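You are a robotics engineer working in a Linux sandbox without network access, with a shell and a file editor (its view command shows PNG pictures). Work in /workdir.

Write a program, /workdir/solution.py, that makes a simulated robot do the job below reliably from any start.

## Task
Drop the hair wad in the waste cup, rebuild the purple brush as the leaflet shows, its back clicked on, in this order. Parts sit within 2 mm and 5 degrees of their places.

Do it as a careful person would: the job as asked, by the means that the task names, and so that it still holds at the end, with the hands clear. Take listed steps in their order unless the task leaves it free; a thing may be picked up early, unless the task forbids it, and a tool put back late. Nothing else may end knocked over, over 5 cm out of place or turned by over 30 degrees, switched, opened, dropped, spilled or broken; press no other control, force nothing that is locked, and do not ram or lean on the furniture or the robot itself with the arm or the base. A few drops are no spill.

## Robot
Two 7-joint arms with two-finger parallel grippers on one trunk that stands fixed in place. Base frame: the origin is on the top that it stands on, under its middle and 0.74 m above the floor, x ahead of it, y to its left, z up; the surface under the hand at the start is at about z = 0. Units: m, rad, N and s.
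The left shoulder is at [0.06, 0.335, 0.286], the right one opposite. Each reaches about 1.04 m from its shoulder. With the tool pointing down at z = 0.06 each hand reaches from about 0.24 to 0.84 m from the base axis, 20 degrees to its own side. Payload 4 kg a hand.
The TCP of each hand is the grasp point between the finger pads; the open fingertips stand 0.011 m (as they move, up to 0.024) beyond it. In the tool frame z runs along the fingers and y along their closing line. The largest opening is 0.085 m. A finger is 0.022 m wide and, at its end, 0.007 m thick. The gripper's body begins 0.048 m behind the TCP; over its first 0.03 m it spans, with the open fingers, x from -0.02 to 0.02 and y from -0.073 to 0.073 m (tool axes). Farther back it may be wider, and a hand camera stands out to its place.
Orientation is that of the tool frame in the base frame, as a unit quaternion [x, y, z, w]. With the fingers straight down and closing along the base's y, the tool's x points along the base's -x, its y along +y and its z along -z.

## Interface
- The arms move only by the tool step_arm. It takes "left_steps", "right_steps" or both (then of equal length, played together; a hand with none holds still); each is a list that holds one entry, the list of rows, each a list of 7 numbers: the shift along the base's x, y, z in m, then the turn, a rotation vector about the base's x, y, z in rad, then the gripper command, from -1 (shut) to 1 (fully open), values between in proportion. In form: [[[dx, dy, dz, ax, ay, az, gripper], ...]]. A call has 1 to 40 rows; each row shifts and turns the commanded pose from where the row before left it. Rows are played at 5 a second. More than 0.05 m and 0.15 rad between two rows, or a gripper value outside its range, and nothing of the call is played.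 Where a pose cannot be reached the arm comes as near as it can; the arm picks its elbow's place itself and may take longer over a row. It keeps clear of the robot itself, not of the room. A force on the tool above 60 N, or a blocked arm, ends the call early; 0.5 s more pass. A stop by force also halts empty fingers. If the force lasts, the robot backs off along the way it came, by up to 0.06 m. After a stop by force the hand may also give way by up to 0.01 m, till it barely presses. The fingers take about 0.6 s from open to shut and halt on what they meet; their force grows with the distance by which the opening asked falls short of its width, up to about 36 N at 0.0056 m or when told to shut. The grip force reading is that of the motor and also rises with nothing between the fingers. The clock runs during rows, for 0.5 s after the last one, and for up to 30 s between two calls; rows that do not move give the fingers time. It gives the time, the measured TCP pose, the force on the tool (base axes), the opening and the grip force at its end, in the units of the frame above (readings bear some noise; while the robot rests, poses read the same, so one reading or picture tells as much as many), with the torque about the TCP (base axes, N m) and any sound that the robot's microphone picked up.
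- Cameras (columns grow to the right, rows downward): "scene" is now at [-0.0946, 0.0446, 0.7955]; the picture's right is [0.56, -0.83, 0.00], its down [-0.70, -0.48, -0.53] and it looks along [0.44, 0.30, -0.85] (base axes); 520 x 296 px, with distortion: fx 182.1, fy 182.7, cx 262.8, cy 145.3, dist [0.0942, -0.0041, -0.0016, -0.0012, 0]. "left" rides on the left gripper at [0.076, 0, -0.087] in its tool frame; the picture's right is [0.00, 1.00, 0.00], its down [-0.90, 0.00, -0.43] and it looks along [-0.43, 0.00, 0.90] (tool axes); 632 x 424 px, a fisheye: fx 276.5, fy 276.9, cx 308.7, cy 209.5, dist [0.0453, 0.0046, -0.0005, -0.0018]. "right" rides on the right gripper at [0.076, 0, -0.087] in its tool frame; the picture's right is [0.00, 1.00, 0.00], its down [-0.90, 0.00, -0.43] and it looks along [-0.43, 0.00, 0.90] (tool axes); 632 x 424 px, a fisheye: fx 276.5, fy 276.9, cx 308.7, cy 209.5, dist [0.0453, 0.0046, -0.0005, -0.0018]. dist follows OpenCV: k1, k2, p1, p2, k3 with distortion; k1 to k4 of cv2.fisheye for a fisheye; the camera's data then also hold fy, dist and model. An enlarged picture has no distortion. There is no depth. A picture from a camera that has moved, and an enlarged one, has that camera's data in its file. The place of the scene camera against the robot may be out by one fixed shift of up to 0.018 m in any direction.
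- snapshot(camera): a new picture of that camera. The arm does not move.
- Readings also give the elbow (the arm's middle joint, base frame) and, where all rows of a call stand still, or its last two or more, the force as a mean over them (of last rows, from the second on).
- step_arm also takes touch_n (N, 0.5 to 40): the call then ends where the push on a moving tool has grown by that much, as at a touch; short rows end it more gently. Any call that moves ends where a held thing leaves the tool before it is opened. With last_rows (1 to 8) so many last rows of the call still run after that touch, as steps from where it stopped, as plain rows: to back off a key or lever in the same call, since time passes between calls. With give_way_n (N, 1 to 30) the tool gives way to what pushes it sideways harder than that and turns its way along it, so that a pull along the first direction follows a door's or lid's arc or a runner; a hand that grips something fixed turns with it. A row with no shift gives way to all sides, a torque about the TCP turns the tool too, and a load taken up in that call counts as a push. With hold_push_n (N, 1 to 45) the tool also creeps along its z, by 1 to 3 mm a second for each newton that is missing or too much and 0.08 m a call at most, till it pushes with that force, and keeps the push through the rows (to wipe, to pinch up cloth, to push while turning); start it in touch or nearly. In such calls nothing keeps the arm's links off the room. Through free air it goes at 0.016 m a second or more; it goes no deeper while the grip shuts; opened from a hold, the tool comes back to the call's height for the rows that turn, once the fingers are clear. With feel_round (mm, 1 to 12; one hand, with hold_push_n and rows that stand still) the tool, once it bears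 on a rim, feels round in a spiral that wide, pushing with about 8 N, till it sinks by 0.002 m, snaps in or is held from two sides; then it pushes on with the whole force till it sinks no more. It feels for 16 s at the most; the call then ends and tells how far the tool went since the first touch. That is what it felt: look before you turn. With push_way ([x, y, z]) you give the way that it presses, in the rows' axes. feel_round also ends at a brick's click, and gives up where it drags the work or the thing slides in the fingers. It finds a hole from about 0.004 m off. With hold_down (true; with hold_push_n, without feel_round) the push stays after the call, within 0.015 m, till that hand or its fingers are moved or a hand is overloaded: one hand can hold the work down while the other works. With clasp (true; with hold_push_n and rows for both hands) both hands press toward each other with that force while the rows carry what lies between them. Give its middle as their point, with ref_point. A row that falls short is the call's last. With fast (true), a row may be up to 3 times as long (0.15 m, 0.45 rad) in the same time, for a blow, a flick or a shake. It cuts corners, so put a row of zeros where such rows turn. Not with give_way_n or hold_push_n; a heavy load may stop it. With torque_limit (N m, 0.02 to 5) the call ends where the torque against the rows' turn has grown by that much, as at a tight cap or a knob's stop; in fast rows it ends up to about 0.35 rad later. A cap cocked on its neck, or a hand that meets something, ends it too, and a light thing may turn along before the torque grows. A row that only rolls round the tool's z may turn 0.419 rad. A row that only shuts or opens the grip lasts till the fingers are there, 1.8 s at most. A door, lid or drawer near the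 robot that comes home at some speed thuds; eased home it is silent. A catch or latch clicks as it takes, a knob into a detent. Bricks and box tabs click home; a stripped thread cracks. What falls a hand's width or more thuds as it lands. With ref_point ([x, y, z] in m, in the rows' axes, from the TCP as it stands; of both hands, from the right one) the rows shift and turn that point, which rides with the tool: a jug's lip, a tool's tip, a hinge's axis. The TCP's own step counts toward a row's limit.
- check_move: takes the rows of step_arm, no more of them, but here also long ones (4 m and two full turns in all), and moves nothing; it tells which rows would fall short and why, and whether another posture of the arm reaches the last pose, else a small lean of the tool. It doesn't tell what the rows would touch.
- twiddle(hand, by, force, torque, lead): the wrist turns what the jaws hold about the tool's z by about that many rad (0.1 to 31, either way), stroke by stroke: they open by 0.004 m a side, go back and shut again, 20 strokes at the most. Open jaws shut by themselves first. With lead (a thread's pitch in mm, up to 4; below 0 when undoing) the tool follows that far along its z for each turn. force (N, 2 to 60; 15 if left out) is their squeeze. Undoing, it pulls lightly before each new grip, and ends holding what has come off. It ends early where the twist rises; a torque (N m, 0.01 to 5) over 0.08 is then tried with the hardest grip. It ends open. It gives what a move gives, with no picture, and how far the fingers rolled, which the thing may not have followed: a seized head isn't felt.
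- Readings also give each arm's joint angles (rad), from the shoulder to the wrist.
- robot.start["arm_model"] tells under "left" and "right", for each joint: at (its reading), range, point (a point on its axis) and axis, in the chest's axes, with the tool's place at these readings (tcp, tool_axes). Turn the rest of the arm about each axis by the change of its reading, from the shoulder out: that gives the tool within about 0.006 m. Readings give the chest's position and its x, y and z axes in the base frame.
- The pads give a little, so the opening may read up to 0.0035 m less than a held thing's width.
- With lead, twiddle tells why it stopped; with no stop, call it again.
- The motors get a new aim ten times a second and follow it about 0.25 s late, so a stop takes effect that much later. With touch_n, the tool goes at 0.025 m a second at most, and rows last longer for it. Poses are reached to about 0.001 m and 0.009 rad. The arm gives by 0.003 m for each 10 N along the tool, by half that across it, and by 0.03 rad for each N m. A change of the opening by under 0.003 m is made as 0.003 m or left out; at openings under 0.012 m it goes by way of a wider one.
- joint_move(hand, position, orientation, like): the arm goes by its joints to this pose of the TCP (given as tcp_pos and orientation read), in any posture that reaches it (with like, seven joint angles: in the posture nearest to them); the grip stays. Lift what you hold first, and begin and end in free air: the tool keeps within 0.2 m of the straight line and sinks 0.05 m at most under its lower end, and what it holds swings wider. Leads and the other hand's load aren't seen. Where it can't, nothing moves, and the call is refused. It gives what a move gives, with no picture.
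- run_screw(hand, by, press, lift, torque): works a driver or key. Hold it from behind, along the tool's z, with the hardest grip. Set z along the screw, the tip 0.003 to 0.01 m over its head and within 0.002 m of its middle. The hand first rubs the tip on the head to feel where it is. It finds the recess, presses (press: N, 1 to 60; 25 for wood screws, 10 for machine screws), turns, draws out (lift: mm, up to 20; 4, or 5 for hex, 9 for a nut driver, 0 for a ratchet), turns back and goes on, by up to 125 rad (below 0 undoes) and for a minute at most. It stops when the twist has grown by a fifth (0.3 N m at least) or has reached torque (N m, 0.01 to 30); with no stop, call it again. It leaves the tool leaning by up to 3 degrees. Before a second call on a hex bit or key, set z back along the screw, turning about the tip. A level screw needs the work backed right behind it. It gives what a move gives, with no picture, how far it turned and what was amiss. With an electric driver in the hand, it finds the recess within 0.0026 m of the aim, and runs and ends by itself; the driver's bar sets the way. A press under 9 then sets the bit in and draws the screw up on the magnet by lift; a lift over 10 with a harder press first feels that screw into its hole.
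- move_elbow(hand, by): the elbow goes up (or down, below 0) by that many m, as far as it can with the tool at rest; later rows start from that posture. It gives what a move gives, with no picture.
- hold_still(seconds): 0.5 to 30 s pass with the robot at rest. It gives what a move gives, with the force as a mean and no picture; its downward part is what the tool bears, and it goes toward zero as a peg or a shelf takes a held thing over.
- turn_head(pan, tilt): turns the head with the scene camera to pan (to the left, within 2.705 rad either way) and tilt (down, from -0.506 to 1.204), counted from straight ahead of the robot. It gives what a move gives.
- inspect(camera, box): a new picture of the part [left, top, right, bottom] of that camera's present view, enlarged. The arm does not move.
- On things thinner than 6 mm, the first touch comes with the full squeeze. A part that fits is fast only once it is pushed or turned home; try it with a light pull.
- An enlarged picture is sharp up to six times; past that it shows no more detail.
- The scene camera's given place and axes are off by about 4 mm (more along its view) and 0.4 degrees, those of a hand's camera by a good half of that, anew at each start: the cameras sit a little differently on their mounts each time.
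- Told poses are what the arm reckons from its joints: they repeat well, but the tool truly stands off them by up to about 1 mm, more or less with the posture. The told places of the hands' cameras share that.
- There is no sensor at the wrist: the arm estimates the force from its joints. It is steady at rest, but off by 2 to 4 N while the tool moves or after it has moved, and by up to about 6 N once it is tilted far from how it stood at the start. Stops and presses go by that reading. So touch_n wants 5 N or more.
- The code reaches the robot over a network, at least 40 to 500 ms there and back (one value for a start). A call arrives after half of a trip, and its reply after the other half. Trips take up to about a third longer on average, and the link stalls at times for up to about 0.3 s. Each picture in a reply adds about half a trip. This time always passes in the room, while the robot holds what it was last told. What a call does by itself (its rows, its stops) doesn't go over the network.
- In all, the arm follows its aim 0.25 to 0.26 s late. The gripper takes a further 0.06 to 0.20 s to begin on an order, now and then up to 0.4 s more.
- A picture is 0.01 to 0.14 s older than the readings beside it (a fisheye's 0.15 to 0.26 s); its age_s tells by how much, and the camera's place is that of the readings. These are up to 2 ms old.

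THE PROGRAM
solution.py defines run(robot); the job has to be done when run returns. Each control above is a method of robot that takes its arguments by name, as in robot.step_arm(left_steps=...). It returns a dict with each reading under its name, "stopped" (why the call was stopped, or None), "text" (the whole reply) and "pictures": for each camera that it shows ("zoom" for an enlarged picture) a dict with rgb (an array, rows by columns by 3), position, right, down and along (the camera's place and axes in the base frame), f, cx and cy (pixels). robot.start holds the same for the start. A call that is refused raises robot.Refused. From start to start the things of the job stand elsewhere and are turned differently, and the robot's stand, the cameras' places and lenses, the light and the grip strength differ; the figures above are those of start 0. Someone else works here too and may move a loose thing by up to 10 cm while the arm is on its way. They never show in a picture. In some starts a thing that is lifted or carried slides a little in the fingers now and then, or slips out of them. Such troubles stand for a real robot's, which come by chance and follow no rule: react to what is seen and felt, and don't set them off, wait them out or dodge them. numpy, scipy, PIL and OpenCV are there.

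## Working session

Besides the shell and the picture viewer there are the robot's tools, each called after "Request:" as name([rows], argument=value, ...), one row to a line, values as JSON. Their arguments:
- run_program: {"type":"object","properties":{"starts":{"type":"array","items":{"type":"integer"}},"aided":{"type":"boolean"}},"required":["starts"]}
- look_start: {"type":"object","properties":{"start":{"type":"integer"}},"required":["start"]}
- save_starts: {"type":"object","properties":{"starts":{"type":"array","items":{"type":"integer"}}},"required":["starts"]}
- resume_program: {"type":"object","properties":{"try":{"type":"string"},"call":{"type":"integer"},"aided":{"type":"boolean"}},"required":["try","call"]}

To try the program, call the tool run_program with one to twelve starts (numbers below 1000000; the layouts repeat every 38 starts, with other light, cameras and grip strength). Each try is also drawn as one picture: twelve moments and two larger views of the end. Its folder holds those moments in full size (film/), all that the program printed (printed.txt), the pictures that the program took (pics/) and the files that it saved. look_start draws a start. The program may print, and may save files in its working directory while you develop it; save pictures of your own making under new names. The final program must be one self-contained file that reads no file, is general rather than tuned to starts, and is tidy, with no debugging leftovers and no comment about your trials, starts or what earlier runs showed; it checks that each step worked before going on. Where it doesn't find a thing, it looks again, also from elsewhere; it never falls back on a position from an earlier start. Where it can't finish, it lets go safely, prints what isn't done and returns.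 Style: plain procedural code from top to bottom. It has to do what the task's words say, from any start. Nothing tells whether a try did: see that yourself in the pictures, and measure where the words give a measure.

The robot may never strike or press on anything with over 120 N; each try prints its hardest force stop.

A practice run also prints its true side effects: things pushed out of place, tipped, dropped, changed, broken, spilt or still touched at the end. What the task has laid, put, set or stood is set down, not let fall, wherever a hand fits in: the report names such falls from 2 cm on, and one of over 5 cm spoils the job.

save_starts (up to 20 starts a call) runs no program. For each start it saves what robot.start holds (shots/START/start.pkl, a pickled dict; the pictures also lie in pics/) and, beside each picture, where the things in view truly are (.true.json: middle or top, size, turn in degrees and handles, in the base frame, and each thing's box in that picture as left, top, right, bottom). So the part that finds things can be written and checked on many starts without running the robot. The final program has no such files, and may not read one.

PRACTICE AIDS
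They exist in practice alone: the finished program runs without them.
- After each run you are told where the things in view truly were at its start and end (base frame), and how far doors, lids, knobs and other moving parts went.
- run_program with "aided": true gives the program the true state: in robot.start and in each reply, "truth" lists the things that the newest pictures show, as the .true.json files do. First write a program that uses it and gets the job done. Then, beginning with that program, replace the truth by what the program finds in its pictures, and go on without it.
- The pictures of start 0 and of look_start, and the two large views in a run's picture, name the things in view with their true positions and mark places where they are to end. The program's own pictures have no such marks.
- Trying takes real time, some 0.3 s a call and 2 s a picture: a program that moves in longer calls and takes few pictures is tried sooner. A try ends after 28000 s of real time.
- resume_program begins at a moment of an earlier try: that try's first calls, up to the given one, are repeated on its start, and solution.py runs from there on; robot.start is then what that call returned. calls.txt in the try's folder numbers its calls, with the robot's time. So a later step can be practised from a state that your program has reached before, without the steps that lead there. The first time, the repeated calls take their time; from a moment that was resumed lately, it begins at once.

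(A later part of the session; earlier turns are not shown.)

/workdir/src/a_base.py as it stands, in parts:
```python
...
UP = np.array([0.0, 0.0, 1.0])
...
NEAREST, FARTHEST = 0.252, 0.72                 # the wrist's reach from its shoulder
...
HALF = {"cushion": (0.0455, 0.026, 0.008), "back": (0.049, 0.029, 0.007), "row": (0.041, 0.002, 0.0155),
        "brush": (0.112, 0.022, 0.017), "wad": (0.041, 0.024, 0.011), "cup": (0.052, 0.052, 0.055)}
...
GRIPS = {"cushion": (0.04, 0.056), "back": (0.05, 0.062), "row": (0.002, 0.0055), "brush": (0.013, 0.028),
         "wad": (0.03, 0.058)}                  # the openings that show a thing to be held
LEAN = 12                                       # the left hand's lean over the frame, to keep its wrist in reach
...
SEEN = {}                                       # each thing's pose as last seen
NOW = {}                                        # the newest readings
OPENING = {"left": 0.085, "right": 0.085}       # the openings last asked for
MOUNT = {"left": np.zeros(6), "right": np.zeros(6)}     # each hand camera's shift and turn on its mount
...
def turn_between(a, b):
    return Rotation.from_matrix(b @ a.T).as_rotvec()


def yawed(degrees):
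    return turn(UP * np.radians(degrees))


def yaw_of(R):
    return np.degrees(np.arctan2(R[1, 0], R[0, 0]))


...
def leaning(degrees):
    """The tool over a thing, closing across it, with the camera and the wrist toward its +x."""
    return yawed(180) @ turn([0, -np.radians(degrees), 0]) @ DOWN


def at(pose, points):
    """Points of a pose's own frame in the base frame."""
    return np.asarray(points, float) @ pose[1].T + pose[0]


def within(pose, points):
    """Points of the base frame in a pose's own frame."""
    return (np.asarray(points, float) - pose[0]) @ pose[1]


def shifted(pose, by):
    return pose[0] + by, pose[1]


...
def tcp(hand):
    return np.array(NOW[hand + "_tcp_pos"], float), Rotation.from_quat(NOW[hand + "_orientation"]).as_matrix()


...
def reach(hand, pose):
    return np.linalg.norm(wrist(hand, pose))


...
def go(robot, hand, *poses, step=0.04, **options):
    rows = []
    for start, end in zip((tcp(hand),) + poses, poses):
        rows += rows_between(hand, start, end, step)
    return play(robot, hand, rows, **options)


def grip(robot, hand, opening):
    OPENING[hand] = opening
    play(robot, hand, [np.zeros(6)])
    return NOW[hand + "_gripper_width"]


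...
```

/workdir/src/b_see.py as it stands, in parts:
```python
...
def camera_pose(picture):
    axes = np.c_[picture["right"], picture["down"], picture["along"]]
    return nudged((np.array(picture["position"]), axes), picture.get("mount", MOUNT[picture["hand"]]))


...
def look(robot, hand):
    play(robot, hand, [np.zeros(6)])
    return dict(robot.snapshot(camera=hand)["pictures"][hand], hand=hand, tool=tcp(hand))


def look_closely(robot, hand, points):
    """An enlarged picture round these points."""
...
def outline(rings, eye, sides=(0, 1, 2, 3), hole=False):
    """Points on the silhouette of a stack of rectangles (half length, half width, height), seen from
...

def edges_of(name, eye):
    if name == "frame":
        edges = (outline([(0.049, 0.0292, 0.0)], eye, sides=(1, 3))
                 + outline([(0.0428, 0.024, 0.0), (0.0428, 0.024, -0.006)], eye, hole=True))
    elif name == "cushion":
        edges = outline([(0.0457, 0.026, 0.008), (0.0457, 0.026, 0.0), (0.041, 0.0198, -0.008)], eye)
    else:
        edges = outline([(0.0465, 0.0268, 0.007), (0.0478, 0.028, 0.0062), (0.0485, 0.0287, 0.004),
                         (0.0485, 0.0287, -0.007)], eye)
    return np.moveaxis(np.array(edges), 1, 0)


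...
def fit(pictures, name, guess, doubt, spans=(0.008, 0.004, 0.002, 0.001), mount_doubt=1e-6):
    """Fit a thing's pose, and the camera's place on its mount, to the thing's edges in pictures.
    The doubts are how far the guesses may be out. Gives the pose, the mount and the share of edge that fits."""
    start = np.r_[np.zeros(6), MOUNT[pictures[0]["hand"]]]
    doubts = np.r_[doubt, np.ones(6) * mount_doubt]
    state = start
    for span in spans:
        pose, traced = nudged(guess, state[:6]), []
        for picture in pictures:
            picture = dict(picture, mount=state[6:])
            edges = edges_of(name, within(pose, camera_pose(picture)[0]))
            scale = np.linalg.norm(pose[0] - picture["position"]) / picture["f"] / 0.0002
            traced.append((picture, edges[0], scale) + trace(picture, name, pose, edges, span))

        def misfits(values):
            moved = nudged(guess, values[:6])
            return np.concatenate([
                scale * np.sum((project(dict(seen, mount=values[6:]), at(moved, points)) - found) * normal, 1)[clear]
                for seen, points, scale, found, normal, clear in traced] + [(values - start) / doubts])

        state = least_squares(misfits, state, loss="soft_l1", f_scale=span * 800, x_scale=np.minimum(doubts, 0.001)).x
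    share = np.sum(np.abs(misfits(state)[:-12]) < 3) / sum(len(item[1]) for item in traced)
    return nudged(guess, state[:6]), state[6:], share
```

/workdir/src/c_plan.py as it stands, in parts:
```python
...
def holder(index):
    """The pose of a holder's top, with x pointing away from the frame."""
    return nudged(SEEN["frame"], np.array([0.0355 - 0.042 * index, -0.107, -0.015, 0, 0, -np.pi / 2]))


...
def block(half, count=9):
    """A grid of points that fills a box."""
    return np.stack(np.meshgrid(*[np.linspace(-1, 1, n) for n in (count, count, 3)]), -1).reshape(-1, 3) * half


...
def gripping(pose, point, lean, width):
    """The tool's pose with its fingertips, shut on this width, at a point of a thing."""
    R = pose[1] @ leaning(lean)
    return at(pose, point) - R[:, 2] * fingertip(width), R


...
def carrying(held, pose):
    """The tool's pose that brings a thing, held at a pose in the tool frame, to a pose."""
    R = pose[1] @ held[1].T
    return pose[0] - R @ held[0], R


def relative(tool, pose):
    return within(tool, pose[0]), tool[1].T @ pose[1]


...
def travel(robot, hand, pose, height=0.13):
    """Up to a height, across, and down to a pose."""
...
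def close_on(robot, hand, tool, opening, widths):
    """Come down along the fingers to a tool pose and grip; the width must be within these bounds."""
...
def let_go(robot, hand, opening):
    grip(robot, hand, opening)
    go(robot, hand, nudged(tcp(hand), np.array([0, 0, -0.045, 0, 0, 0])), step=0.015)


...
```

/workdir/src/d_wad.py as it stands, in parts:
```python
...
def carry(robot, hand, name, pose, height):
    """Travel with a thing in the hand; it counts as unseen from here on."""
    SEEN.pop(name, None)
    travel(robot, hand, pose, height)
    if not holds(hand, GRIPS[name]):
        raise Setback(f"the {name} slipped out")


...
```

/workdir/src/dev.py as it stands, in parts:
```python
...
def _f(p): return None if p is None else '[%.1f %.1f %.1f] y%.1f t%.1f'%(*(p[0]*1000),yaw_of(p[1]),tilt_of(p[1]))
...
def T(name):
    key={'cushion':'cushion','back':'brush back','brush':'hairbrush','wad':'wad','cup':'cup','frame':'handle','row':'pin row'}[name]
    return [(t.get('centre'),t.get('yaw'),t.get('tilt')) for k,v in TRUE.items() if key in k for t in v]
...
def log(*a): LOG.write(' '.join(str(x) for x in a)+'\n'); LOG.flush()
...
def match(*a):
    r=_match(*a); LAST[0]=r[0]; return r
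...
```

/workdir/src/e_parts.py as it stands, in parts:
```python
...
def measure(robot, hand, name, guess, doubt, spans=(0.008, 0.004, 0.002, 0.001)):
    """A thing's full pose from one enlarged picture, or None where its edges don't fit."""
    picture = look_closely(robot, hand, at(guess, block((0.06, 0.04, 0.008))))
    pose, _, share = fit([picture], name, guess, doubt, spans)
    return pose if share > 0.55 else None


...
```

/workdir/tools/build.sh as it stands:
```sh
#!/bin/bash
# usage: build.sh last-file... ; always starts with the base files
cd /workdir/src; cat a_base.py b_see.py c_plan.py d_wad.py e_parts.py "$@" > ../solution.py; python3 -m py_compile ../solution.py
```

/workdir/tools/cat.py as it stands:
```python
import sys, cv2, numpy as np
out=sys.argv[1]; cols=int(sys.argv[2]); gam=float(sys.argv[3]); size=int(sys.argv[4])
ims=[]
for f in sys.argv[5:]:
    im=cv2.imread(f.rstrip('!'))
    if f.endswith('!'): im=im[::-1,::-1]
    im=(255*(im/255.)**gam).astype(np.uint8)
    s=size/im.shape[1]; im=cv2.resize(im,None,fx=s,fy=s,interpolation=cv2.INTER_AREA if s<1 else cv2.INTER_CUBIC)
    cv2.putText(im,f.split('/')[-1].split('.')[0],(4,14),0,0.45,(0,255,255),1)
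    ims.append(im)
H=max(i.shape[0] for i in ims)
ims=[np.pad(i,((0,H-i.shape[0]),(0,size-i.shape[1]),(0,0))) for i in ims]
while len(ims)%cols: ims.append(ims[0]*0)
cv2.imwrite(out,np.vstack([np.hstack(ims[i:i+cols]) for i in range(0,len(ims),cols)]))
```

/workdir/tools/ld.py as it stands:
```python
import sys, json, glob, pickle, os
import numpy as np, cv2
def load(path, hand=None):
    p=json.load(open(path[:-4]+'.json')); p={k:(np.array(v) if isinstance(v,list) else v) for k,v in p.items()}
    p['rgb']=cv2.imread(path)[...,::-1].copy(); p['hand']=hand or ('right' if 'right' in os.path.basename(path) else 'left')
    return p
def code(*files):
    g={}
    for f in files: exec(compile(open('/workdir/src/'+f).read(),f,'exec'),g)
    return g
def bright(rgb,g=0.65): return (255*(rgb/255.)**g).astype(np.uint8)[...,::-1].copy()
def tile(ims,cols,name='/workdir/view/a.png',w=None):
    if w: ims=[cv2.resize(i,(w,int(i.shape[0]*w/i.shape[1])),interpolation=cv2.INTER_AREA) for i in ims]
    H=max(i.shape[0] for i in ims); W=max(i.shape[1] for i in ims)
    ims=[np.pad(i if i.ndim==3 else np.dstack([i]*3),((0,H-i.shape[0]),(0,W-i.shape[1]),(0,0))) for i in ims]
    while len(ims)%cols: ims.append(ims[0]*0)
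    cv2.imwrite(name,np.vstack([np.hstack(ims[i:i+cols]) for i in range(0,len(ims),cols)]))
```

```bash
cd /workdir; cat runs/013*/log.txt | cut -c1-190
```

```text
D [ 2.  2.  2.  0.  0. 15.]
 first [-0.9  0.2 -0.4] [-1.  1.  2.]
   a [-0.8  0.2 -0.4] [1. 2. 0.]
   b [ 0.2 -0.4 -0.3] [1. 2. 0.]
   b [ 0.1  0.  -0.7] [-1.  1.  2.]
   down3 [-0.   0.   0.3] [-1.  1.  2.]
 first [ 0.2  0.2 -0.1] [1. 2. 0.]
   a [-0.5  0.8 -0.3] [-8. -4. -1.]
   b [ 0.4 -0.1 -0. ] [ 5.  3. -3.]
   b [ 0.2 -0.1  0.5] [-1. -2. -1.]
   down3 [-0.8 -0.4 -0.4] [-2. -1. -1.]
 first [0.8 0.3 0.4] [-2. -1. -1.]
   a [ 0.2 -0.1  0.6] [-1. -2. -1.]
   b [ 0.5  0.4 -0.3] [-0. -4.  7.]
   b [ 0.3  0.3 -0.1] [ 2.  9. -3.]
   down3 [-0.4 -0.4  0. ] [ 1. 10. -4.]
D [ 2.  0.  0.  0.  0. 15.]
 first [ 0.6 -0.3 -0. ] [ 2. -5. -2.]
   a [ 0.   0.1 -0.4] [ 2. -5. -2.]
   b [0.2 0.3 0.6] [-2.  2. -1.]
   b [ 0.2  0.1 -0.6] [-1. -1.  8.]
   down3 [ 0.2 -0.1  0.2] [-1. -1.  8.]
 first [-0.1 -0.7 -0.7] [-1. -2. -1.]
   a [ 0.5 -0.3 -0.6] [-0. -3. -5.]
   b [-0.2  0.5  0.2] [ 1. -0.  3.]
   b [ 0.2 -0.5 -0. ] [-0.  1.  0.]
   down3 [ 0.1 -0.5  0.1] [-0.  1.  0.]
 first [-0.3 -0.   0.2] [ 1.  1. -5.]
   a [-0.3 -0.3 -0.3] [ 1.  2. -4.]
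   b [-0.1  0.8  0.8] [ 4. -1.  0.]
   b [-0.2 -0.9 -0.6] [ 1. -1.  0.]
   down3 [-0.  -0.6 -0.9] [ 4. -1.  0.]
D [0. 0. 6. 0. 0. 0.]
 first [0.3 0.4 0.6] [-8. -1. -1.]
   a [0.3 0.1 0.1] [-8. -1. -1.]
   b [0.3 0.3 0.4] [4. 2. 0.]
   b [-1.  -0.3 -0.3] [1. 2. 0.]
   down3 [-0.7 -0.3 -0.2] [1. 2. 0.]
 first [0.2 0.6 0.2] [-5. -3.  2.]
   a [-0.   0.7  0.1] [-5. -3.  2.]
   b [-0.1 -0.4 -0.6] [ 1. -1.  2.]
   b [ 0.2 -0.2 -0. ] [ 1.  1. -5.]
   down3 [-0.  -0.6  0.4] [ 1.  1. -5.]
 first [-0.4  0.2 -0.3] [ 1. -0.  3.]
   a [-0.2  0.4 -0.3] [ 1. -1.  2.]
   b [ 0.8 -0.1  0.7] [ 1. -1.  2.]
   b [-0.6  0.1 -0.1] [-2.  4. -4.]
   down3 [-0.1 -0.   0.4] [-2.  4. -6.]
D [ 2.  2.  3. 12. 12. 15.]
 first [-0.2 -0.5 -1. ] [ 4. -3.  4.]
   a [-0.7 -0.  -0.6] [ 4. -3.  4.]
   b [ 0.7  0.1 -0.2] [-6.  1.  5.]
   b [ 0.4 -0.3 -0. ] [ 2. -3. -6.]
   down3 [-0.3 -0.5 -0.1] [ 2. -3. -6.]
 first [-0.5  1.  -0.2] [-3.  4.  3.]
   a [-0.1 -0.1 -0.2] [-1.  4.  1.]
   b [0.1 0.1 0.2] [-1.  1.  2.]
   b [-0.2  0.   0.5] [-2. -1. -4.]
   down3 [ 0.4  0.5 -0.2] [-2. -1. -4.]
 first [-0.4 -0.6  0.4] [7. 2. 3.]
   a [-0.1 -0.4  0.5] [ 2. -2.  3.]
   b [ 0.1  1.  -0.4] [ 2. -2.  2.]
   b [ 0.2 -0.6  0.7] [-2.  2. -1.]
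   down3 [-0.5 -0.8 -0.1] [-2.  5. -2.]
```

```bash
cd /workdir
cat >> src/e_parts.py <<'E'
def in_reach(tool):
    """A pose of the left tool, raised as far as its wrist needs."""
    while reach("left", tool) < NEAREST + 0.004:
        tool = shifted(tool, 0.005 * UP)
    return tool


def steady(robot, tool):
    """Bring the left tool to a pose as exactly as the arm allows."""
    for _ in range(5):
        go(robot, "left", tool, step=0.01, touch_n=None)
        ends = [[-0.04, 0, 0.045], [0.04, 0, 0.045]]
        if np.abs(at(tcp("left"), ends) - at(tool, ends))[:, :2].max() < 0.0006:
            return


def sink(robot, tool, rise, slack):
    """Lower what the left hand holds from a height straight to a tool pose; where it is caught more
    than a slack short of that, try again a little to either side. Tells whether it got there."""
    for x, y in (0, 0), (0, 0), (0, 0.7), (0, -0.7), (1.2, 0), (-1.2, 0), (0, 1.2), (0, -1.2):
        aside = shifted(tool, SEEN["frame"][1] @ [x / 1000, y / 1000, 0])
        steady(robot, shifted(aside, rise * UP))
        go(robot, "left", aside, step=0.002, touch_n=7)
        if tcp("left")[0][2] - tool[0][2] < slack:
            return True
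    return False


def put_in(robot, name, held, seat):
    """Bring the part in the left hand to its seat on the frame and let go."""
    aside = in_reach(carrying(held, shifted(seat, SEEN["frame"][1] @ [0.0, 0.075, 0.04])))
    carry(robot, "left", name, aside, 0.105)
    pose = measure(robot, "left", name, (at(tcp("left"), held[0]), tcp("left")[1] @ held[1]),
                   [0.003, 0.001, 0.002, 0.02, 0.05, 0.02])
    tool = carrying(held if pose is None else relative(tcp("left"), pose), seat)
    log('held',held[0]*1000,relative(tcp("left"), pose)[0]*1000,turn_between(held[1],relative(tcp("left"), pose)[1]))
    go(robot, "left", in_reach(shifted(tool, 0.03 * UP)))
    log('sink',sink(robot, shifted(tool, -0.001 * UP), 0.011, 0.003), tcp('left')[0]-tool[0])
    SEEN[name] = seat
    let_go(robot, "left", 2 * HALF[name][1] + 0.012)


def seated(robot, name, seat):
    """The part's pose if it sits in its seat, else None."""
    travel(robot, "left", in_reach(gripping(seat, [0.02, 0.0, 0.04], LEAN, 0.05)), 0.0)
    pose = measure(robot, "left", name, seat, [0.003, 0.003, 0.003, 0.05, 0.05, 0.03], (0.004, 0.002, 0.001))
    if pose is not None and np.abs(within(seat, at(pose, block(HALF[name], 2))) - block(HALF[name], 2)).max() < 0.002:
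        return pose
    return None


E
sed -i 's/, touch_n=None//' src/e_parts.py
cat > src/xlib.py <<'E'
def restore(robot,run,opening=0.0):
    NOW.update(robot.start)
    s,m=pickle.load(open('/workdir/runs/%s/state.pkl'%run,'rb')); SEEN.update(s); MOUNT.update(m); OPENING['left']=opening
def err(tool):
    p,R=tcp('left'); return np.r_[p-tool[0],turn_between(tool[1],R)]
def show(tag,e): log(tag,np.round(e[:3]*1000,1),np.round(e[3:]*1000))
def keep(name,pic): pickle.dump({k:v for k,v in pic.items() if k!='maps'},open(name+'.pkl','wb')); cv2.imwrite(name+'.png',pic['rgb'][...,::-1])
def persist(robot, step, *arguments, tries=4):
    for _ in range(tries):
        try:
            return step(robot, *arguments)
        except Setback as setback:
            last = setback
    raise last
E
cat > src/x3.py <<'E'
def run(robot):
    restore(robot,'012_start0')
    held=np.array([0.00045,0.00005,0.02438]),leaning(12).T
    put_in(robot,'cushion',held,SEEN['frame'])
    pose=seated(robot,'cushion',SEEN['frame']); log('seated',_f(pose)); SEEN['cushion']=pose
    keep('slots',look_closely(robot,'left',at(pose,block((.05,.03,0)))))
    row=shifted(holder(0),0.018*UP)
    grip(robot,'left',0.02)
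    travel(robot,'left',gripping(row,[0.02,0,0.03],LEAN,0.004),0.1)
    pic=look(robot,'left'); keep('pre',pic)
    log(_f(row),match(pic,'row',row[0],0.006,np.arange(-3,3.1,.5),0.0005))
    tool=gripping(row,[0,0,-0.0055],LEAN,0.004)
    close_on(robot,'left',tool,0.02,GRIPS['row'])
    held=relative(tcp('left'),row); log(held)
    pts=lambda: at(tcp('left'),at(held,[[.041,0,0],[-.041,0,0],[.037,0,-.031]]))
    keep('h0',look_closely(robot,'left',pts()))
    go(robot,'left',shifted(tool,0.05*UP),step=0.01)
    keep('h1',look_closely(robot,'left',pts()))
    for i,by in enumerate(([0,-0.048,.06],[0,0.075,.07],[0,0.02,.045],[0,0.,.045],[0.09,0,.06])):
        go(robot,'left',in_reach(carrying(held,shifted(SEEN['frame'],SEEN['frame'][1]@by))))
        keep('h%d'%(i+2),look_closely(robot,'left',pts()))
E
tools/build.sh xlib.py x3.py dev.py
```

```text
(no output)
```

Request:
resume_program(try="012_start0", call=113, aided=true)

```text
start 0: the program crashed; ended at 223 s after 2 calls; force stops 0; side effects: sb pad is still touched; picture: runs/014_start0/film.png
truly, at the start (base frame, m): hair wad middle [0.373, 0.615, 0.051], turned 0.0 degrees; waste cup top [0.33, 0.723, 0.016], turned -90.0 degrees; red brush cushion middle [0.198, 0.26, 0.02], turned 165.0 degrees; pin row middle [0.352, 0.505, 0.027], turned 0.0 degrees; pin row middle [0.352, 0.463, 0.027], turned 0.0 degrees; pin row middle [0.352, 0.421, 0.027], turned 0.0 degrees; pin row middle [0.352, 0.379, 0.027], turned 0.0 degrees; pin row middle [0.352, 0.337, 0.027], turned 0.0 degrees; pin row middle [0.352, 0.295, 0.027], turned 0.0 degrees; pin row middle [0.352, 0.253, 0.027], turned 0.0 degrees; pin row middle [0.352, 0.211, 0.027], turned 0.0 degrees; pin row middle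 [0.352, 0.169, 0.027], turned 0.0 degrees; pin row middle [0.352, 0.127, 0.027], turned 0.0 degrees; purple brush back middle [0.211, 0.145, 0.019], turned -118.0 degrees; hairbrush middle [0.3, 0.615, 0.029], turned 0.0 degrees; brush leaflet middle [0.578, 0.422, 0.133], turned -91.0 degrees
truly, at the end (base frame, m): red brush cushion middle [0.171, 0.469, 0.079], turned 90.0 degrees; pin row middle [0.352, 0.463, 0.027], turned 0.0 degrees; pin row middle [0.352, 0.421, 0.027], turned 0.0 degrees; pin row middle [0.352, 0.379, 0.027], turned 0.0 degrees; pin row middle [0.352, 0.337, 0.027], turned 0.0 degrees; pin row middle [0.352, 0.295, 0.027], turned 0.0 degrees; pin row middle [0.352, 0.253, 0.027], turned 0.0 degrees; pin row middle [0.352, 0.211, 0.027], turned 0.0 degrees; pin row middle [0.352, 0.169, 0.027], turned 0.0 degrees; pin row middle [0.352, 0.127, 0.027], turned 0.0 degrees; purple brush back middle [0.211, 0.145, 0.019], turned -118.0 degrees; purple brush handle middle [0.245, 0.405, 0.043], turned -90.0 degrees; brush board middle [0.3, 0.425, 0.023], turned -90.0 degrees; hairbrush middle [0.299, 0.614, 0.029], turned 0.0 degrees; yellow t-shirt middle [0.153, -0.135, 0.035], its own corners (two of the hem, then the upper outer ends) [[0.073, -0.129, 0.002], [0.152, -0.109, 0.001], [0.171, -0.233, 0.001], [0.093, -0.062, 0.003]], the middle of its top edge [0.246, -0.187, 0.002], 18% lying open; brush leaflet middle [0.578, 0.422, 0.133], turned -91.0 degrees
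Traceback (most recent call last):
  File "solution.py", line 917, in run
    try: _run(SPY)
         ~~~~^^^^^
  File "solution.py", line 851, in run
    put_in(robot,'cushion',held,SEEN['frame'])
    ~~~~~~^^^^^^^^^^^^^^^^^^^^^^^^^^^^^^^^^^^^
  File "solution.py", line 815, in put_in
    pose = measure(robot, "left", name, (at(tcp("left"), held[0]), tcp("left")[1] @ held[1]),
  File "solution.py", line 714, in measure
    picture = look_closely(robot, hand, at(guess, block((0.06, 0.04, 0.008))))
  File "solution.py", line 213, in look_closely
    first = robot.start["pictures"][hand]
            ~~~~~~~~~~~~~~~~~~~~~~~^^^^^^
KeyError: 'left'
```

```bash
cd /workdir; cat runs/014*/log.txt | cut -c1-190; python3 tools/cat.py view/a.png 4 0.7 400 runs/014_start0/{slots,h0,h1,h2,h3,h4,h5,h6}.png
```

```text
[ WARN:0@0.019] global loadsave.cpp:275 findDecoder imread_('runs/014_start0/slots.png'): can't open/read file: check file path/integrity
Traceback (most recent call last):
  File "/workdir/tools/cat.py", line 7, in <module>
    im=(255*(im/255.)**gam).astype(np.uint8)
             ~~^~~~~
TypeError: unsupported operand type(s) for /: 'NoneType' and 'float'
```

View /workdir/view/a.png

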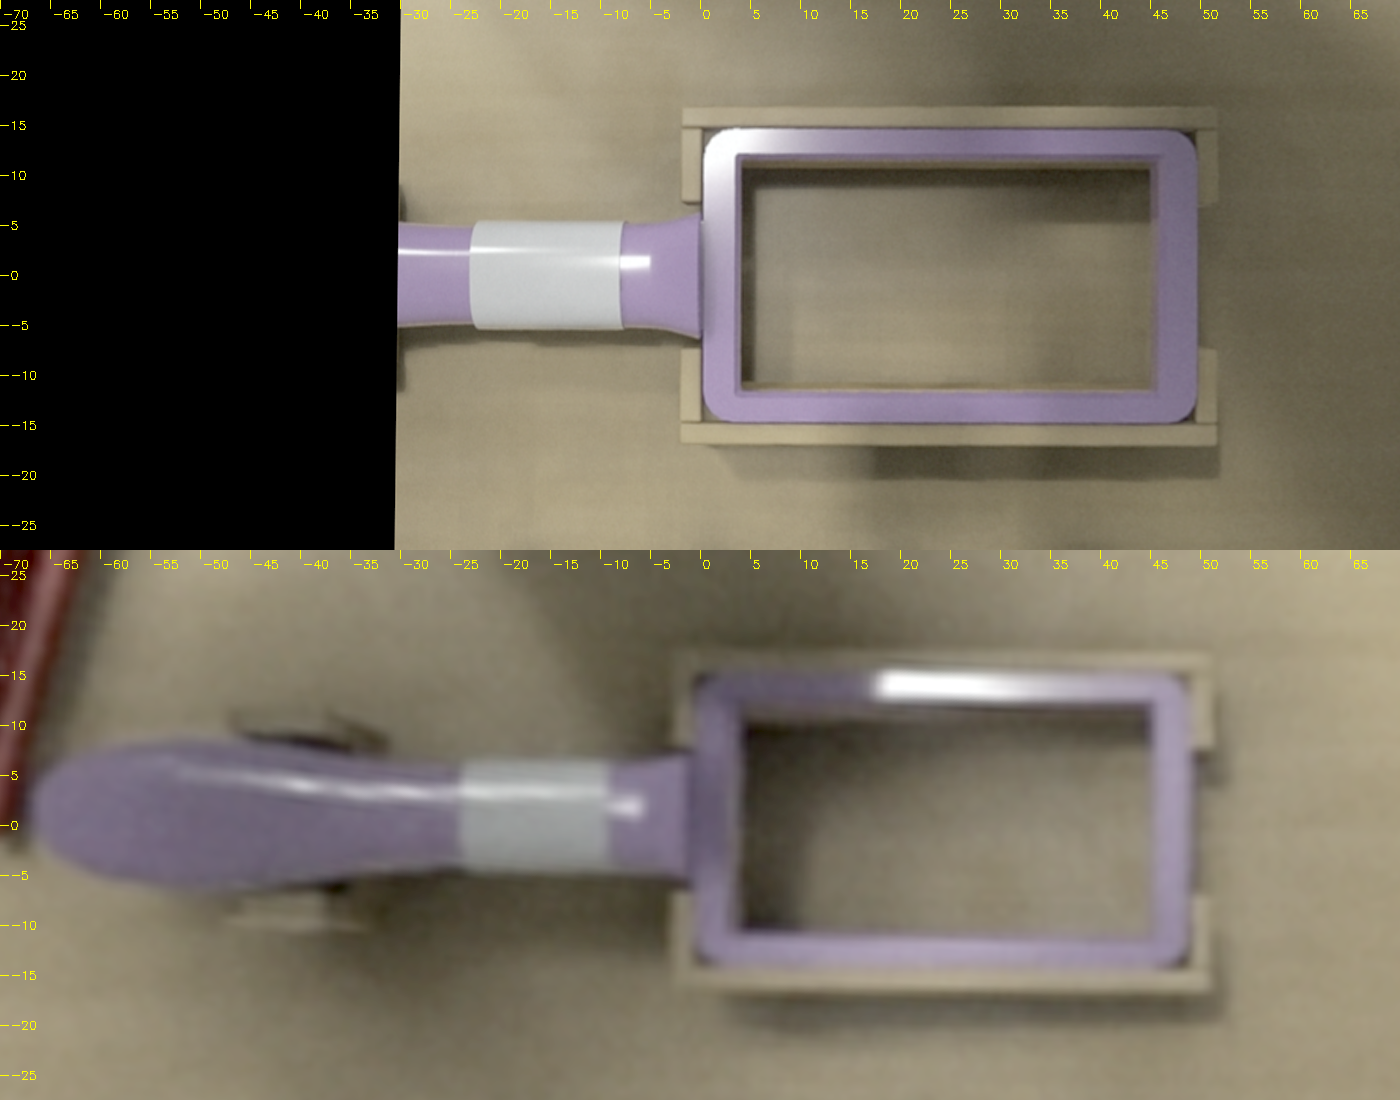

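```bash
cd /workdir; sed -i "s|^    NOW.update(robot.start)$|    NOW.update(robot.start); robot.start=pickle.load(open('/workdir/shots/0/start.pkl','rb'))|" src/xlib.py; tools/build.sh xlib.py x3.py dev.py
```

```text
(no output)
```

Request:
resume_program(try="012_start0", call=113, aided=true)

```text
start 0: the program crashed; ended at 222 s after 3 calls; force stops 0; side effects: sb pad is still touched; picture: runs/015_start0/film.png
truly, at the start (base frame, m): hair wad middle [0.373, 0.615, 0.051], turned 0.0 degrees; waste cup top [0.33, 0.723, 0.016], turned -90.0 degrees; red brush cushion middle [0.198, 0.26, 0.02], turned 165.0 degrees; pin row middle [0.352, 0.505, 0.027], turned 0.0 degrees; pin row middle [0.352, 0.463, 0.027], turned 0.0 degrees; pin row middle [0.352, 0.421, 0.027], turned 0.0 degrees; pin row middle [0.352, 0.379, 0.027], turned 0.0 degrees; pin row middle [0.352, 0.337, 0.027], turned 0.0 degrees; pin row middle [0.352, 0.295, 0.027], turned 0.0 degrees; pin row middle [0.352, 0.253, 0.027], turned 0.0 degrees; pin row middle [0.352, 0.211, 0.027], turned 0.0 degrees; pin row middle [0.352, 0.169, 0.027], turned 0.0 degrees; pin row middle [0.352, 0.127, 0.027], turned 0.0 degrees; purple brush back middle [0.211, 0.145, 0.019], turned -118.0 degrees; hairbrush middle [0.3, 0.615, 0.029], turned 0.0 degrees; brush leaflet middle [0.578, 0.422, 0.133], turned -91.0 degrees
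truly, at the end (base frame, m): red brush cushion middle [0.171, 0.469, 0.077], turned 90.0 degrees; pin row middle [0.352, 0.463, 0.027], turned 0.0 degrees; pin row middle [0.352, 0.421, 0.027], turned 0.0 degrees; pin row middle [0.352, 0.379, 0.027], turned 0.0 degrees; pin row middle [0.352, 0.337, 0.027], turned 0.0 degrees; pin row middle [0.352, 0.295, 0.027], turned 0.0 degrees; pin row middle [0.352, 0.253, 0.027], turned 0.0 degrees; pin row middle [0.352, 0.211, 0.027], turned 0.0 degrees; pin row middle [0.352, 0.169, 0.027], turned 0.0 degrees; pin row middle [0.352, 0.127, 0.027], turned 0.0 degrees; purple brush back middle [0.211, 0.145, 0.019], turned -118.0 degrees; purple brush handle middle [0.245, 0.405, 0.043], turned -90.0 degrees; brush board middle [0.3, 0.425, 0.023], turned -90.0 degrees; hairbrush middle [0.299, 0.614, 0.029], turned 0.0 degrees; yellow t-shirt middle [0.153, -0.135, 0.035], its own corners (two of the hem, then the upper outer ends) [[0.073, -0.129, 0.002], [0.152, -0.109, 0.001], [0.171, -0.233, 0.001], [0.093, -0.062, 0.003]], the middle of its top edge [0.246, -0.187, 0.002], 18% lying open; brush leaflet middle [0.578, 0.422, 0.133], turned -91.0 degrees
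Traceback (most recent call last):
  File "solution.py", line 917, in run
    try: _run(SPY)
         ~~~~^^^^^
  File "solution.py", line 851, in run
    put_in(robot,'cushion',held,SEEN['frame'])
    ~~~~~~^^^^^^^^^^^^^^^^^^^^^^^^^^^^^^^^^^^^
  File "solution.py", line 818, in put_in
    log('held',held[0]*1000,relative(tcp("left"), pose)[0]*1000,turn_between(held[1],relative(tcp("left"), pose)[1]))
                            ~~~~~~~~^^^^^^^^^^^^^^^^^^^
  File "solution.py", line 461, in relative
    return within(tool, pose[0]), tool[1].T @ pose[1]
                        ~~~~^^^
TypeError: 'NoneType' object is not subscriptable
```

```bash
cd /workdir; cat runs/015*/log.txt | cut -c1-190; python3 tools/cat.py view/a.png 4 0.7 400 runs/015_start0/{slots,h0,h1,h2,h3,h4,h5,h6}.png
```

```text
#3 t221 fit cushion [171.8 458.3 64.9] y90.5 t6.4 share 0.53  T[([0.171, 0.469, 0.077], 90.0, 2)][ WARN:0@0.017] global loadsave.cpp:275 findDecoder imread_('runs/015_start0/slots.png'): can't open/read file: check file path/integrity
Traceback (most recent call last):
  File "/workdir/tools/cat.py", line 7, in <module>
    im=(255*(im/255.)**gam).astype(np.uint8)
             ~~^~~~~
TypeError: unsupported operand type(s) for /: 'NoneType' and 'float'
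```

```bash
cd /workdir; ls runs/015_start0/pics | tail -3; f=$(ls runs/015_start0/pics/*zoom.png | tail -1); python3 tools/cat.py view/a.png 1 0.7 632 $f
```

```text
146_zoom.json
146_zoom.png
```

View /workdir/view/a.png

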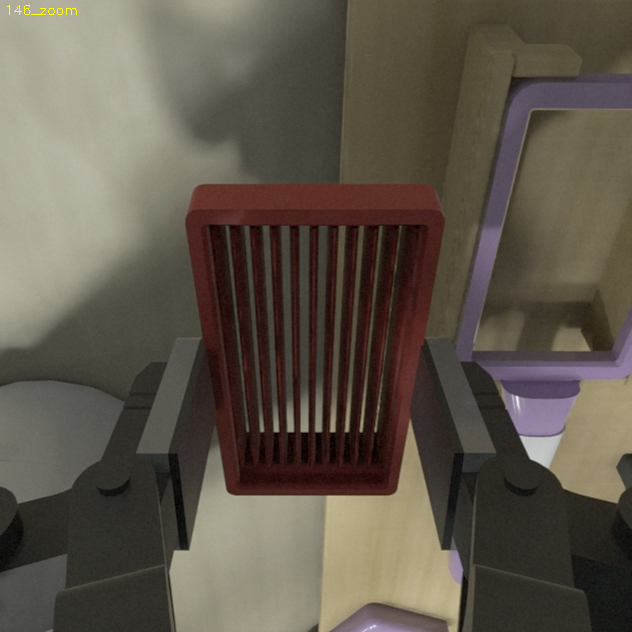

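```bash
cd /workdir; cat > tools/t3.py <<'E'
import sys; sys.path.insert(0,'/workdir/tools')
from ld import *
G=code('a_base.py','b_see.py'); globals().update(G)
S,M=pickle.load(open('runs/012_start0/state.pkl','rb')); G['MOUNT'].update(M)
p=load('runs/015_start0/pics/146_zoom.png')
e0=G['edges_of']
for sx in (1,1.02):
  for sy in (0.84,0.86,0.88,0.9,0.92,.95):
    G['edges_of']=lambda n,e: e0(n,e)*np.array([[[sx,sy,1]],[[1,1,1]],[[1,1,1]]])
    pose,_,sh=fit([p],'cushion',(np.array([.171,.469,.079]),yawed(90)),[0.003, 0.002, 0.003, 0.02, 0.1, 0.02])
    print(sx,sy,np.round(pose[0]*1000,1),round(yaw_of(pose[1]),1),np.round(np.degrees(pose[1][2,:2]),1),round(sh,2))
E
python3 tools/t3.py; tail -4 runs/015_start0/calls.txt
```

```text
1 0.84 [171.4 470.1  78.9] 90.7 [ 3.2 -0. ] 0.99
1 0.86 [171.5 468.8  77.3] 90.8 [ 2.1 -0. ] 0.99
1 0.88 [171.5 467.4  75.4] 90.8 [0.9 0. ] 1.0
1 0.9 [171.6 465.8  73.5] 90.8 [-0.4 -0. ] 0.97
1 0.92 [171.6 464.2  71.8] 90.8 [-1.5  0. ] 0.87
1 0.95 [171.6 462.   69.2] 90.5 [-3.3  0.3] 0.62
1.02 0.84 [171.4 469.4  78.6] 90.8 [ 4. -0.] 0.99
1.02 0.86 [171.5 468.1  77. ] 90.7 [ 3. -0.] 0.99
1.02 0.88 [171.5 466.8  75.3] 90.8 [ 1.8 -0. ] 1.0
1.02 0.9 [171.6 465.3  73.4] 90.8 [0.6 0. ] 1.0
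1.02 0.92 [171.6 463.6  71.6] 90.8 [-0.5 -0.1] 0.92
1.02 0.95 [171.6 461.3  68.9] 90.6 [-2.3  0.2] 0.74
113 216.0 s step_arm
114 220.2 s step_arm
115 221.1 s step_arm
116 221.4 s inspect
```

```bash
cd /workdir
python3 - <<'E'
s=open('src/b_see.py').read()
s=s.replace('''def edges_of(name, eye):''','''def edges_of(name, eye, opening):
    """A thing's edges; the cushion is no wider than the opening of the fingers that squash it."""''')
s=s.replace('''        edges = outline([(0.0457, 0.026, 0.008), (0.0457, 0.026, 0.0), (0.041, 0.0198, -0.008)], eye)''','''        rings = np.array([(0.0457, 0.026, 0.008), (0.0457, 0.026, 0.0), (0.041, 0.0198, -0.008)])
        edges = outline(rings * [1, min(1.0, opening / 0.052), 1], eye)''')
s=s.replace('''edges_of(name, within(pose, camera_pose(picture)[0]))''','''edges_of(name, within(pose, camera_pose(picture)[0]), picture.get("squeezed", 0.085))''')
open('src/b_see.py','w').write(s)
s=open('src/e_parts.py').read()
s=s.replace('''    pose, _, share = fit([picture]''','''    if OPENING[hand] < NOW[hand + "_gripper_width"] - 0.001:
        picture["squeezed"] = NOW[hand + "_gripper_width"]
    pose, _, share = fit([picture]''')
open('src/e_parts.py','w').write(s)
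E
tools/build.sh xlib.py x3.py dev.py
```

```text
(no output)
```

Request:
resume_program(try="012_start0", call=113, aided=true)

```text
start 0: the program ran to its end; ended at 267 s after 42 calls; force stops 0; side effects: sb row1 is still touched; picture: runs/016_start0/film.png
truly, at the start (base frame, m): hair wad middle [0.373, 0.615, 0.051], turned 0.0 degrees; waste cup top [0.33, 0.723, 0.016], turned -90.0 degrees; red brush cushion middle [0.198, 0.26, 0.02], turned 165.0 degrees; pin row middle [0.352, 0.505, 0.027], turned 0.0 degrees; pin row middle [0.352, 0.463, 0.027], turned 0.0 degrees; pin row middle [0.352, 0.421, 0.027], turned 0.0 degrees; pin row middle [0.352, 0.379, 0.027], turned 0.0 degrees; pin row middle [0.352, 0.337, 0.027], turned 0.0 degrees; pin row middle [0.352, 0.295, 0.027], turned 0.0 degrees; pin row middle [0.352, 0.253, 0.027], turned 0.0 degrees; pin row middle [0.352, 0.211, 0.027], turned 0.0 degrees; pin row middle [0.352, 0.169, 0.027], turned 0.0 degrees; pin row middle [0.352, 0.127, 0.027], turned 0.0 degrees; purple brush back middle [0.211, 0.145, 0.019], turned -118.0 degrees; hairbrush middle [0.3, 0.615, 0.029], turned 0.0 degrees; brush leaflet middle [0.578, 0.422, 0.133], turned -91.0 degrees
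truly, at the end (base frame, m): waste cup top [0.33, 0.723, 0.016], turned -90.0 degrees; red brush cushion middle [0.245, 0.471, 0.04], turned 90.0 degrees; pin row middle [0.245, 0.56, 0.084], turned 90.0 degrees; pin row middle [0.352, 0.463, 0.027], turned 0.0 degrees; pin row middle [0.352, 0.421, 0.027], turned 0.0 degrees; pin row middle [0.352, 0.379, 0.027], turned 0.0 degrees; pin row middle [0.352, 0.337, 0.027], turned 0.0 degrees; pin row middle [0.352, 0.295, 0.027], turned 0.0 degrees; pin row middle [0.352, 0.253, 0.027], turned 0.0 degrees; pin row middle [0.352, 0.211, 0.027], turned 0.0 degrees; pin row middle [0.352, 0.169, 0.027], turned 0.0 degrees; pin row middle [0.352, 0.127, 0.027], turned 0.0 degrees; purple brush back middle [0.211, 0.145, 0.019], turned -118.0 degrees; hairbrush middle [0.299, 0.614, 0.029], turned 0.0 degrees; brush board middle [0.3, 0.425, 0.023], turned -90.0 degrees; purple brush handle middle [0.245, 0.406, 0.043], turned -90.0 degrees
```

```bash
cd /workdir; cat runs/016*/log.txt | cut -c1-190; python3 tools/cat.py view/a.png 4 0.7 400 runs/016_start0/{slots,h0,h1,h2,h3,h4,h5,h6}.png
```

```text
#3 t221 fit cushion [171.5 468.5 78.9] y90.7 t0.5 share 0.99  T[([0.171, 0.469, 0.079], 90.0, 1)]
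held [ 0.45  0.05 24.38] [-1.27493175e-02  7.51123867e-01  2.46425512e+01] [-0.00757096 -0.00413609 -0.00200296]
  #7 stop  the row's line, as far along as the tool got [0.2449, 0.4753, 0.0641] 0.2498
sink True [-7.50560896e-05  4.98945124e-04  1.58423405e-04]
#12 t233 fit cushion [245.7 469.9 40.2] y90.4 t1.1 share 0.87  T[([0.245, 0.471, 0.04], 90.0, 0)]
seated [245.7 469.9 40.2] y90.4 t1.1
[352.3 506.0 42.8] y0.4 t0.0 (np.float32(0.54816973), (array([0.35282927, 0.50449583, 0.04281446]), array([[1., 0., 0.],
       [0., 1., 0.],
       [0., 0., 1.]])))
#22 t247 close_on left [357.3 506.3 61.7] y-0.0 t167.9 w0.0041
(array([-0.00091504,  0.00022692,  0.01950834]), array([[ 0.97792042, -0.00705434, -0.20885855],
       [-0.00630629, -0.9999711 ,  0.00424728],
       [-0.20888248, -0.00283638, -0.97793664]]))
```

View /workdir/view/a.png

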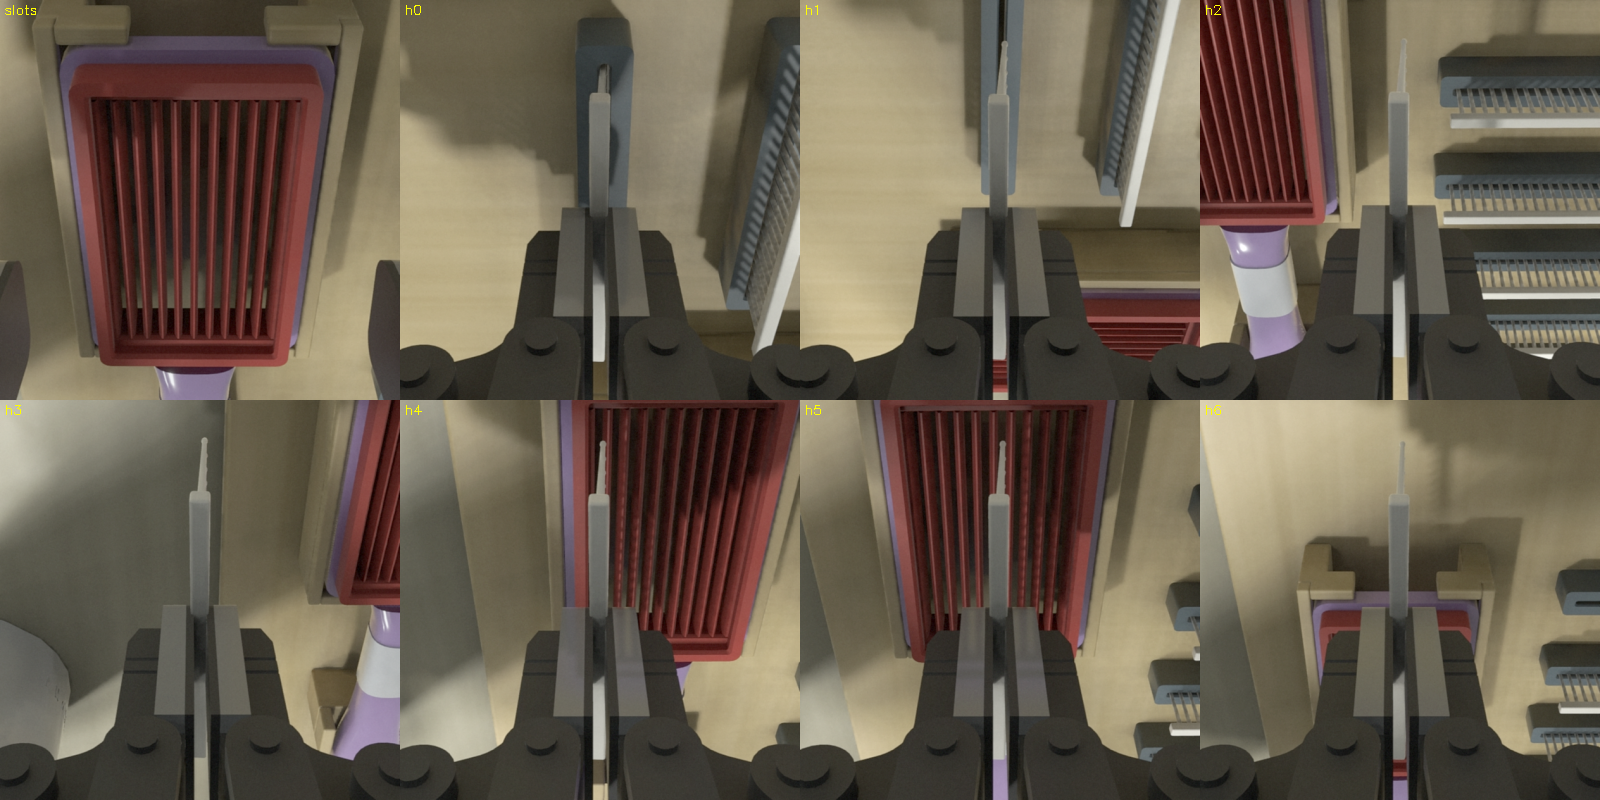

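```bash
cd /workdir
tail -1 runs/016_start0/calls.txt; grep -n inspect runs/016_start0/calls.txt | tail -10 | tr '\n' ' '; cat > src/x4.py <<'E'
def near(p): return min(T('row'),key=lambda t:np.linalg.norm(np.array(t[0])-p))
def run(robot):
    restore(robot,'016_start0',0.064)
    cush=np.array([.2456,.4704,.04]),yawed(90.4)
    row=shifted(holder(0),0.018*UP)
    grip(robot,'left',0.02)
    travel(robot,'left',gripping(row,[0.02,0,0.03],LEAN,0.004),0.1)
    pic=look(robot,'left')
    row=match(pic,'row',row[0],0.006,np.arange(-3,3.1,.5),0.0003)[1]; log(_f(row))
    tool=gripping(row,[0,0,-0.0055],LEAN,0.004)
    close_on(robot,'left',tool,0.02,GRIPS['row'])
    held=np.array([0,0,0.0]),None
    held=relative(tool,row); held=(held[0]+[relative(tcp('left'),row)[0][0]-held[0][0],0,0],held[1])
    pts=lambda: at(tcp('left'),at(held,[[.041,0,0],[-.041,0,0],[.037,0,-.031]]))
    go(robot,'left',shifted(tool,0.05*UP),step=0.01)
    keep('h1',look_closely(robot,'left',pts()))
    for i,(x,y) in enumerate([(0,0),(0,.6),(0,-.6),(0,1.2),(0,-1.2),(0,1.7),(0,-1.7),(1,0),(-1,0),(2,0),(-2,0),(3,0),(-3,0),(0,2.15)]):
        slot=shifted(cush,cush[1]@[x/1000,0.00215+y/1000,0.008]); tool=carrying(held,slot)
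        go(robot,'left',shifted(tool,0.04*UP))
        steady(robot,shifted(tool,0.031*UP)); e0=err(shifted(tool,0.031*UP))
        keep('a%d'%i,look_closely(robot,'left',pts())); t0=near(tcp('left')[0])
        go(robot,'left',shifted(tool,0.010*UP),step=0.002,touch_n=7); e=err(tool); F=NOW['left_force']
        keep('b%d'%i,look_closely(robot,'left',pts()))
        log('try',x,y,'e0',np.round(e0[:2]*1000,1),'end',np.round(e[:3]*1000,1),F,t0,near(tcp('left')[0]))
E
tools/build.sh xlib.py x4.py dev.py
```

```text
155 266.6 s inspect
116:116 221.4 s inspect 125:125 233.1 s inspect 127:127 234.5 s inspect 137:137 248.2 s inspect 140:140 251.4 s inspect 143:143 256.2 s inspect 146:146 259.1 s inspect 149:149 261.6 s inspect 152:152 263.8 s inspect 155:155 266.6 s inspect 
```

Request:
resume_program(try="016_start0", call=127, aided=true)

```text
start 0: the program ran to its end; ended at 363 s after 120 calls; force stops 0; side effects: sb row1 is still touched; picture: runs/017_start0/film.png
truly, at the start (base frame, m): hair wad middle [0.373, 0.615, 0.051], turned 0.0 degrees; waste cup top [0.33, 0.723, 0.016], turned -90.0 degrees; red brush cushion middle [0.198, 0.26, 0.02], turned 165.0 degrees; pin row middle [0.352, 0.505, 0.027], turned 0.0 degrees; pin row middle [0.352, 0.463, 0.027], turned 0.0 degrees; pin row middle [0.352, 0.421, 0.027], turned 0.0 degrees; pin row middle [0.352, 0.379, 0.027], turned 0.0 degrees; pin row middle [0.352, 0.337, 0.027], turned 0.0 degrees; pin row middle [0.352, 0.295, 0.027], turned 0.0 degrees; pin row middle [0.352, 0.253, 0.027], turned 0.0 degrees; pin row middle [0.352, 0.211, 0.027], turned 0.0 degrees; pin row middle [0.352, 0.169, 0.027], turned 0.0 degrees; pin row middle [0.352, 0.127, 0.027], turned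 0.0 degrees; purple brush back middle [0.211, 0.145, 0.019], turned -118.0 degrees; hairbrush middle [0.3, 0.615, 0.029], turned 0.0 degrees; brush leaflet middle [0.578, 0.422, 0.133], turned -91.0 degrees
truly, at the end (base frame, m): waste cup top [0.33, 0.723, 0.016], turned -90.0 degrees; red brush cushion middle [0.244, 0.47, 0.044], turned 91.0 degrees; pin row middle [0.241, 0.471, 0.053], turned 91.0 degrees; pin row middle [0.352, 0.463, 0.027], turned 0.0 degrees; pin row middle [0.352, 0.421, 0.027], turned 0.0 degrees; pin row middle [0.352, 0.379, 0.027], turned 0.0 degrees; pin row middle [0.352, 0.337, 0.027], turned 0.0 degrees; pin row middle [0.352, 0.295, 0.027], turned 0.0 degrees; pin row middle [0.352, 0.253, 0.027], turned 0.0 degrees; pin row middle [0.352, 0.211, 0.027], turned 0.0 degrees; pin row middle [0.352, 0.169, 0.027], turned 0.0 degrees; pin row middle [0.352, 0.127, 0.027], turned 0.0 degrees; purple brush back middle [0.211, 0.145, 0.019], turned -118.0 degrees; purple brush handle middle [0.246, 0.406, 0.043], turned -90.0 degrees; brush board middle [0.3, 0.425, 0.023], turned -90.0 degrees; hairbrush middle [0.299, 0.614, 0.029], turned 0.0 degrees
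```

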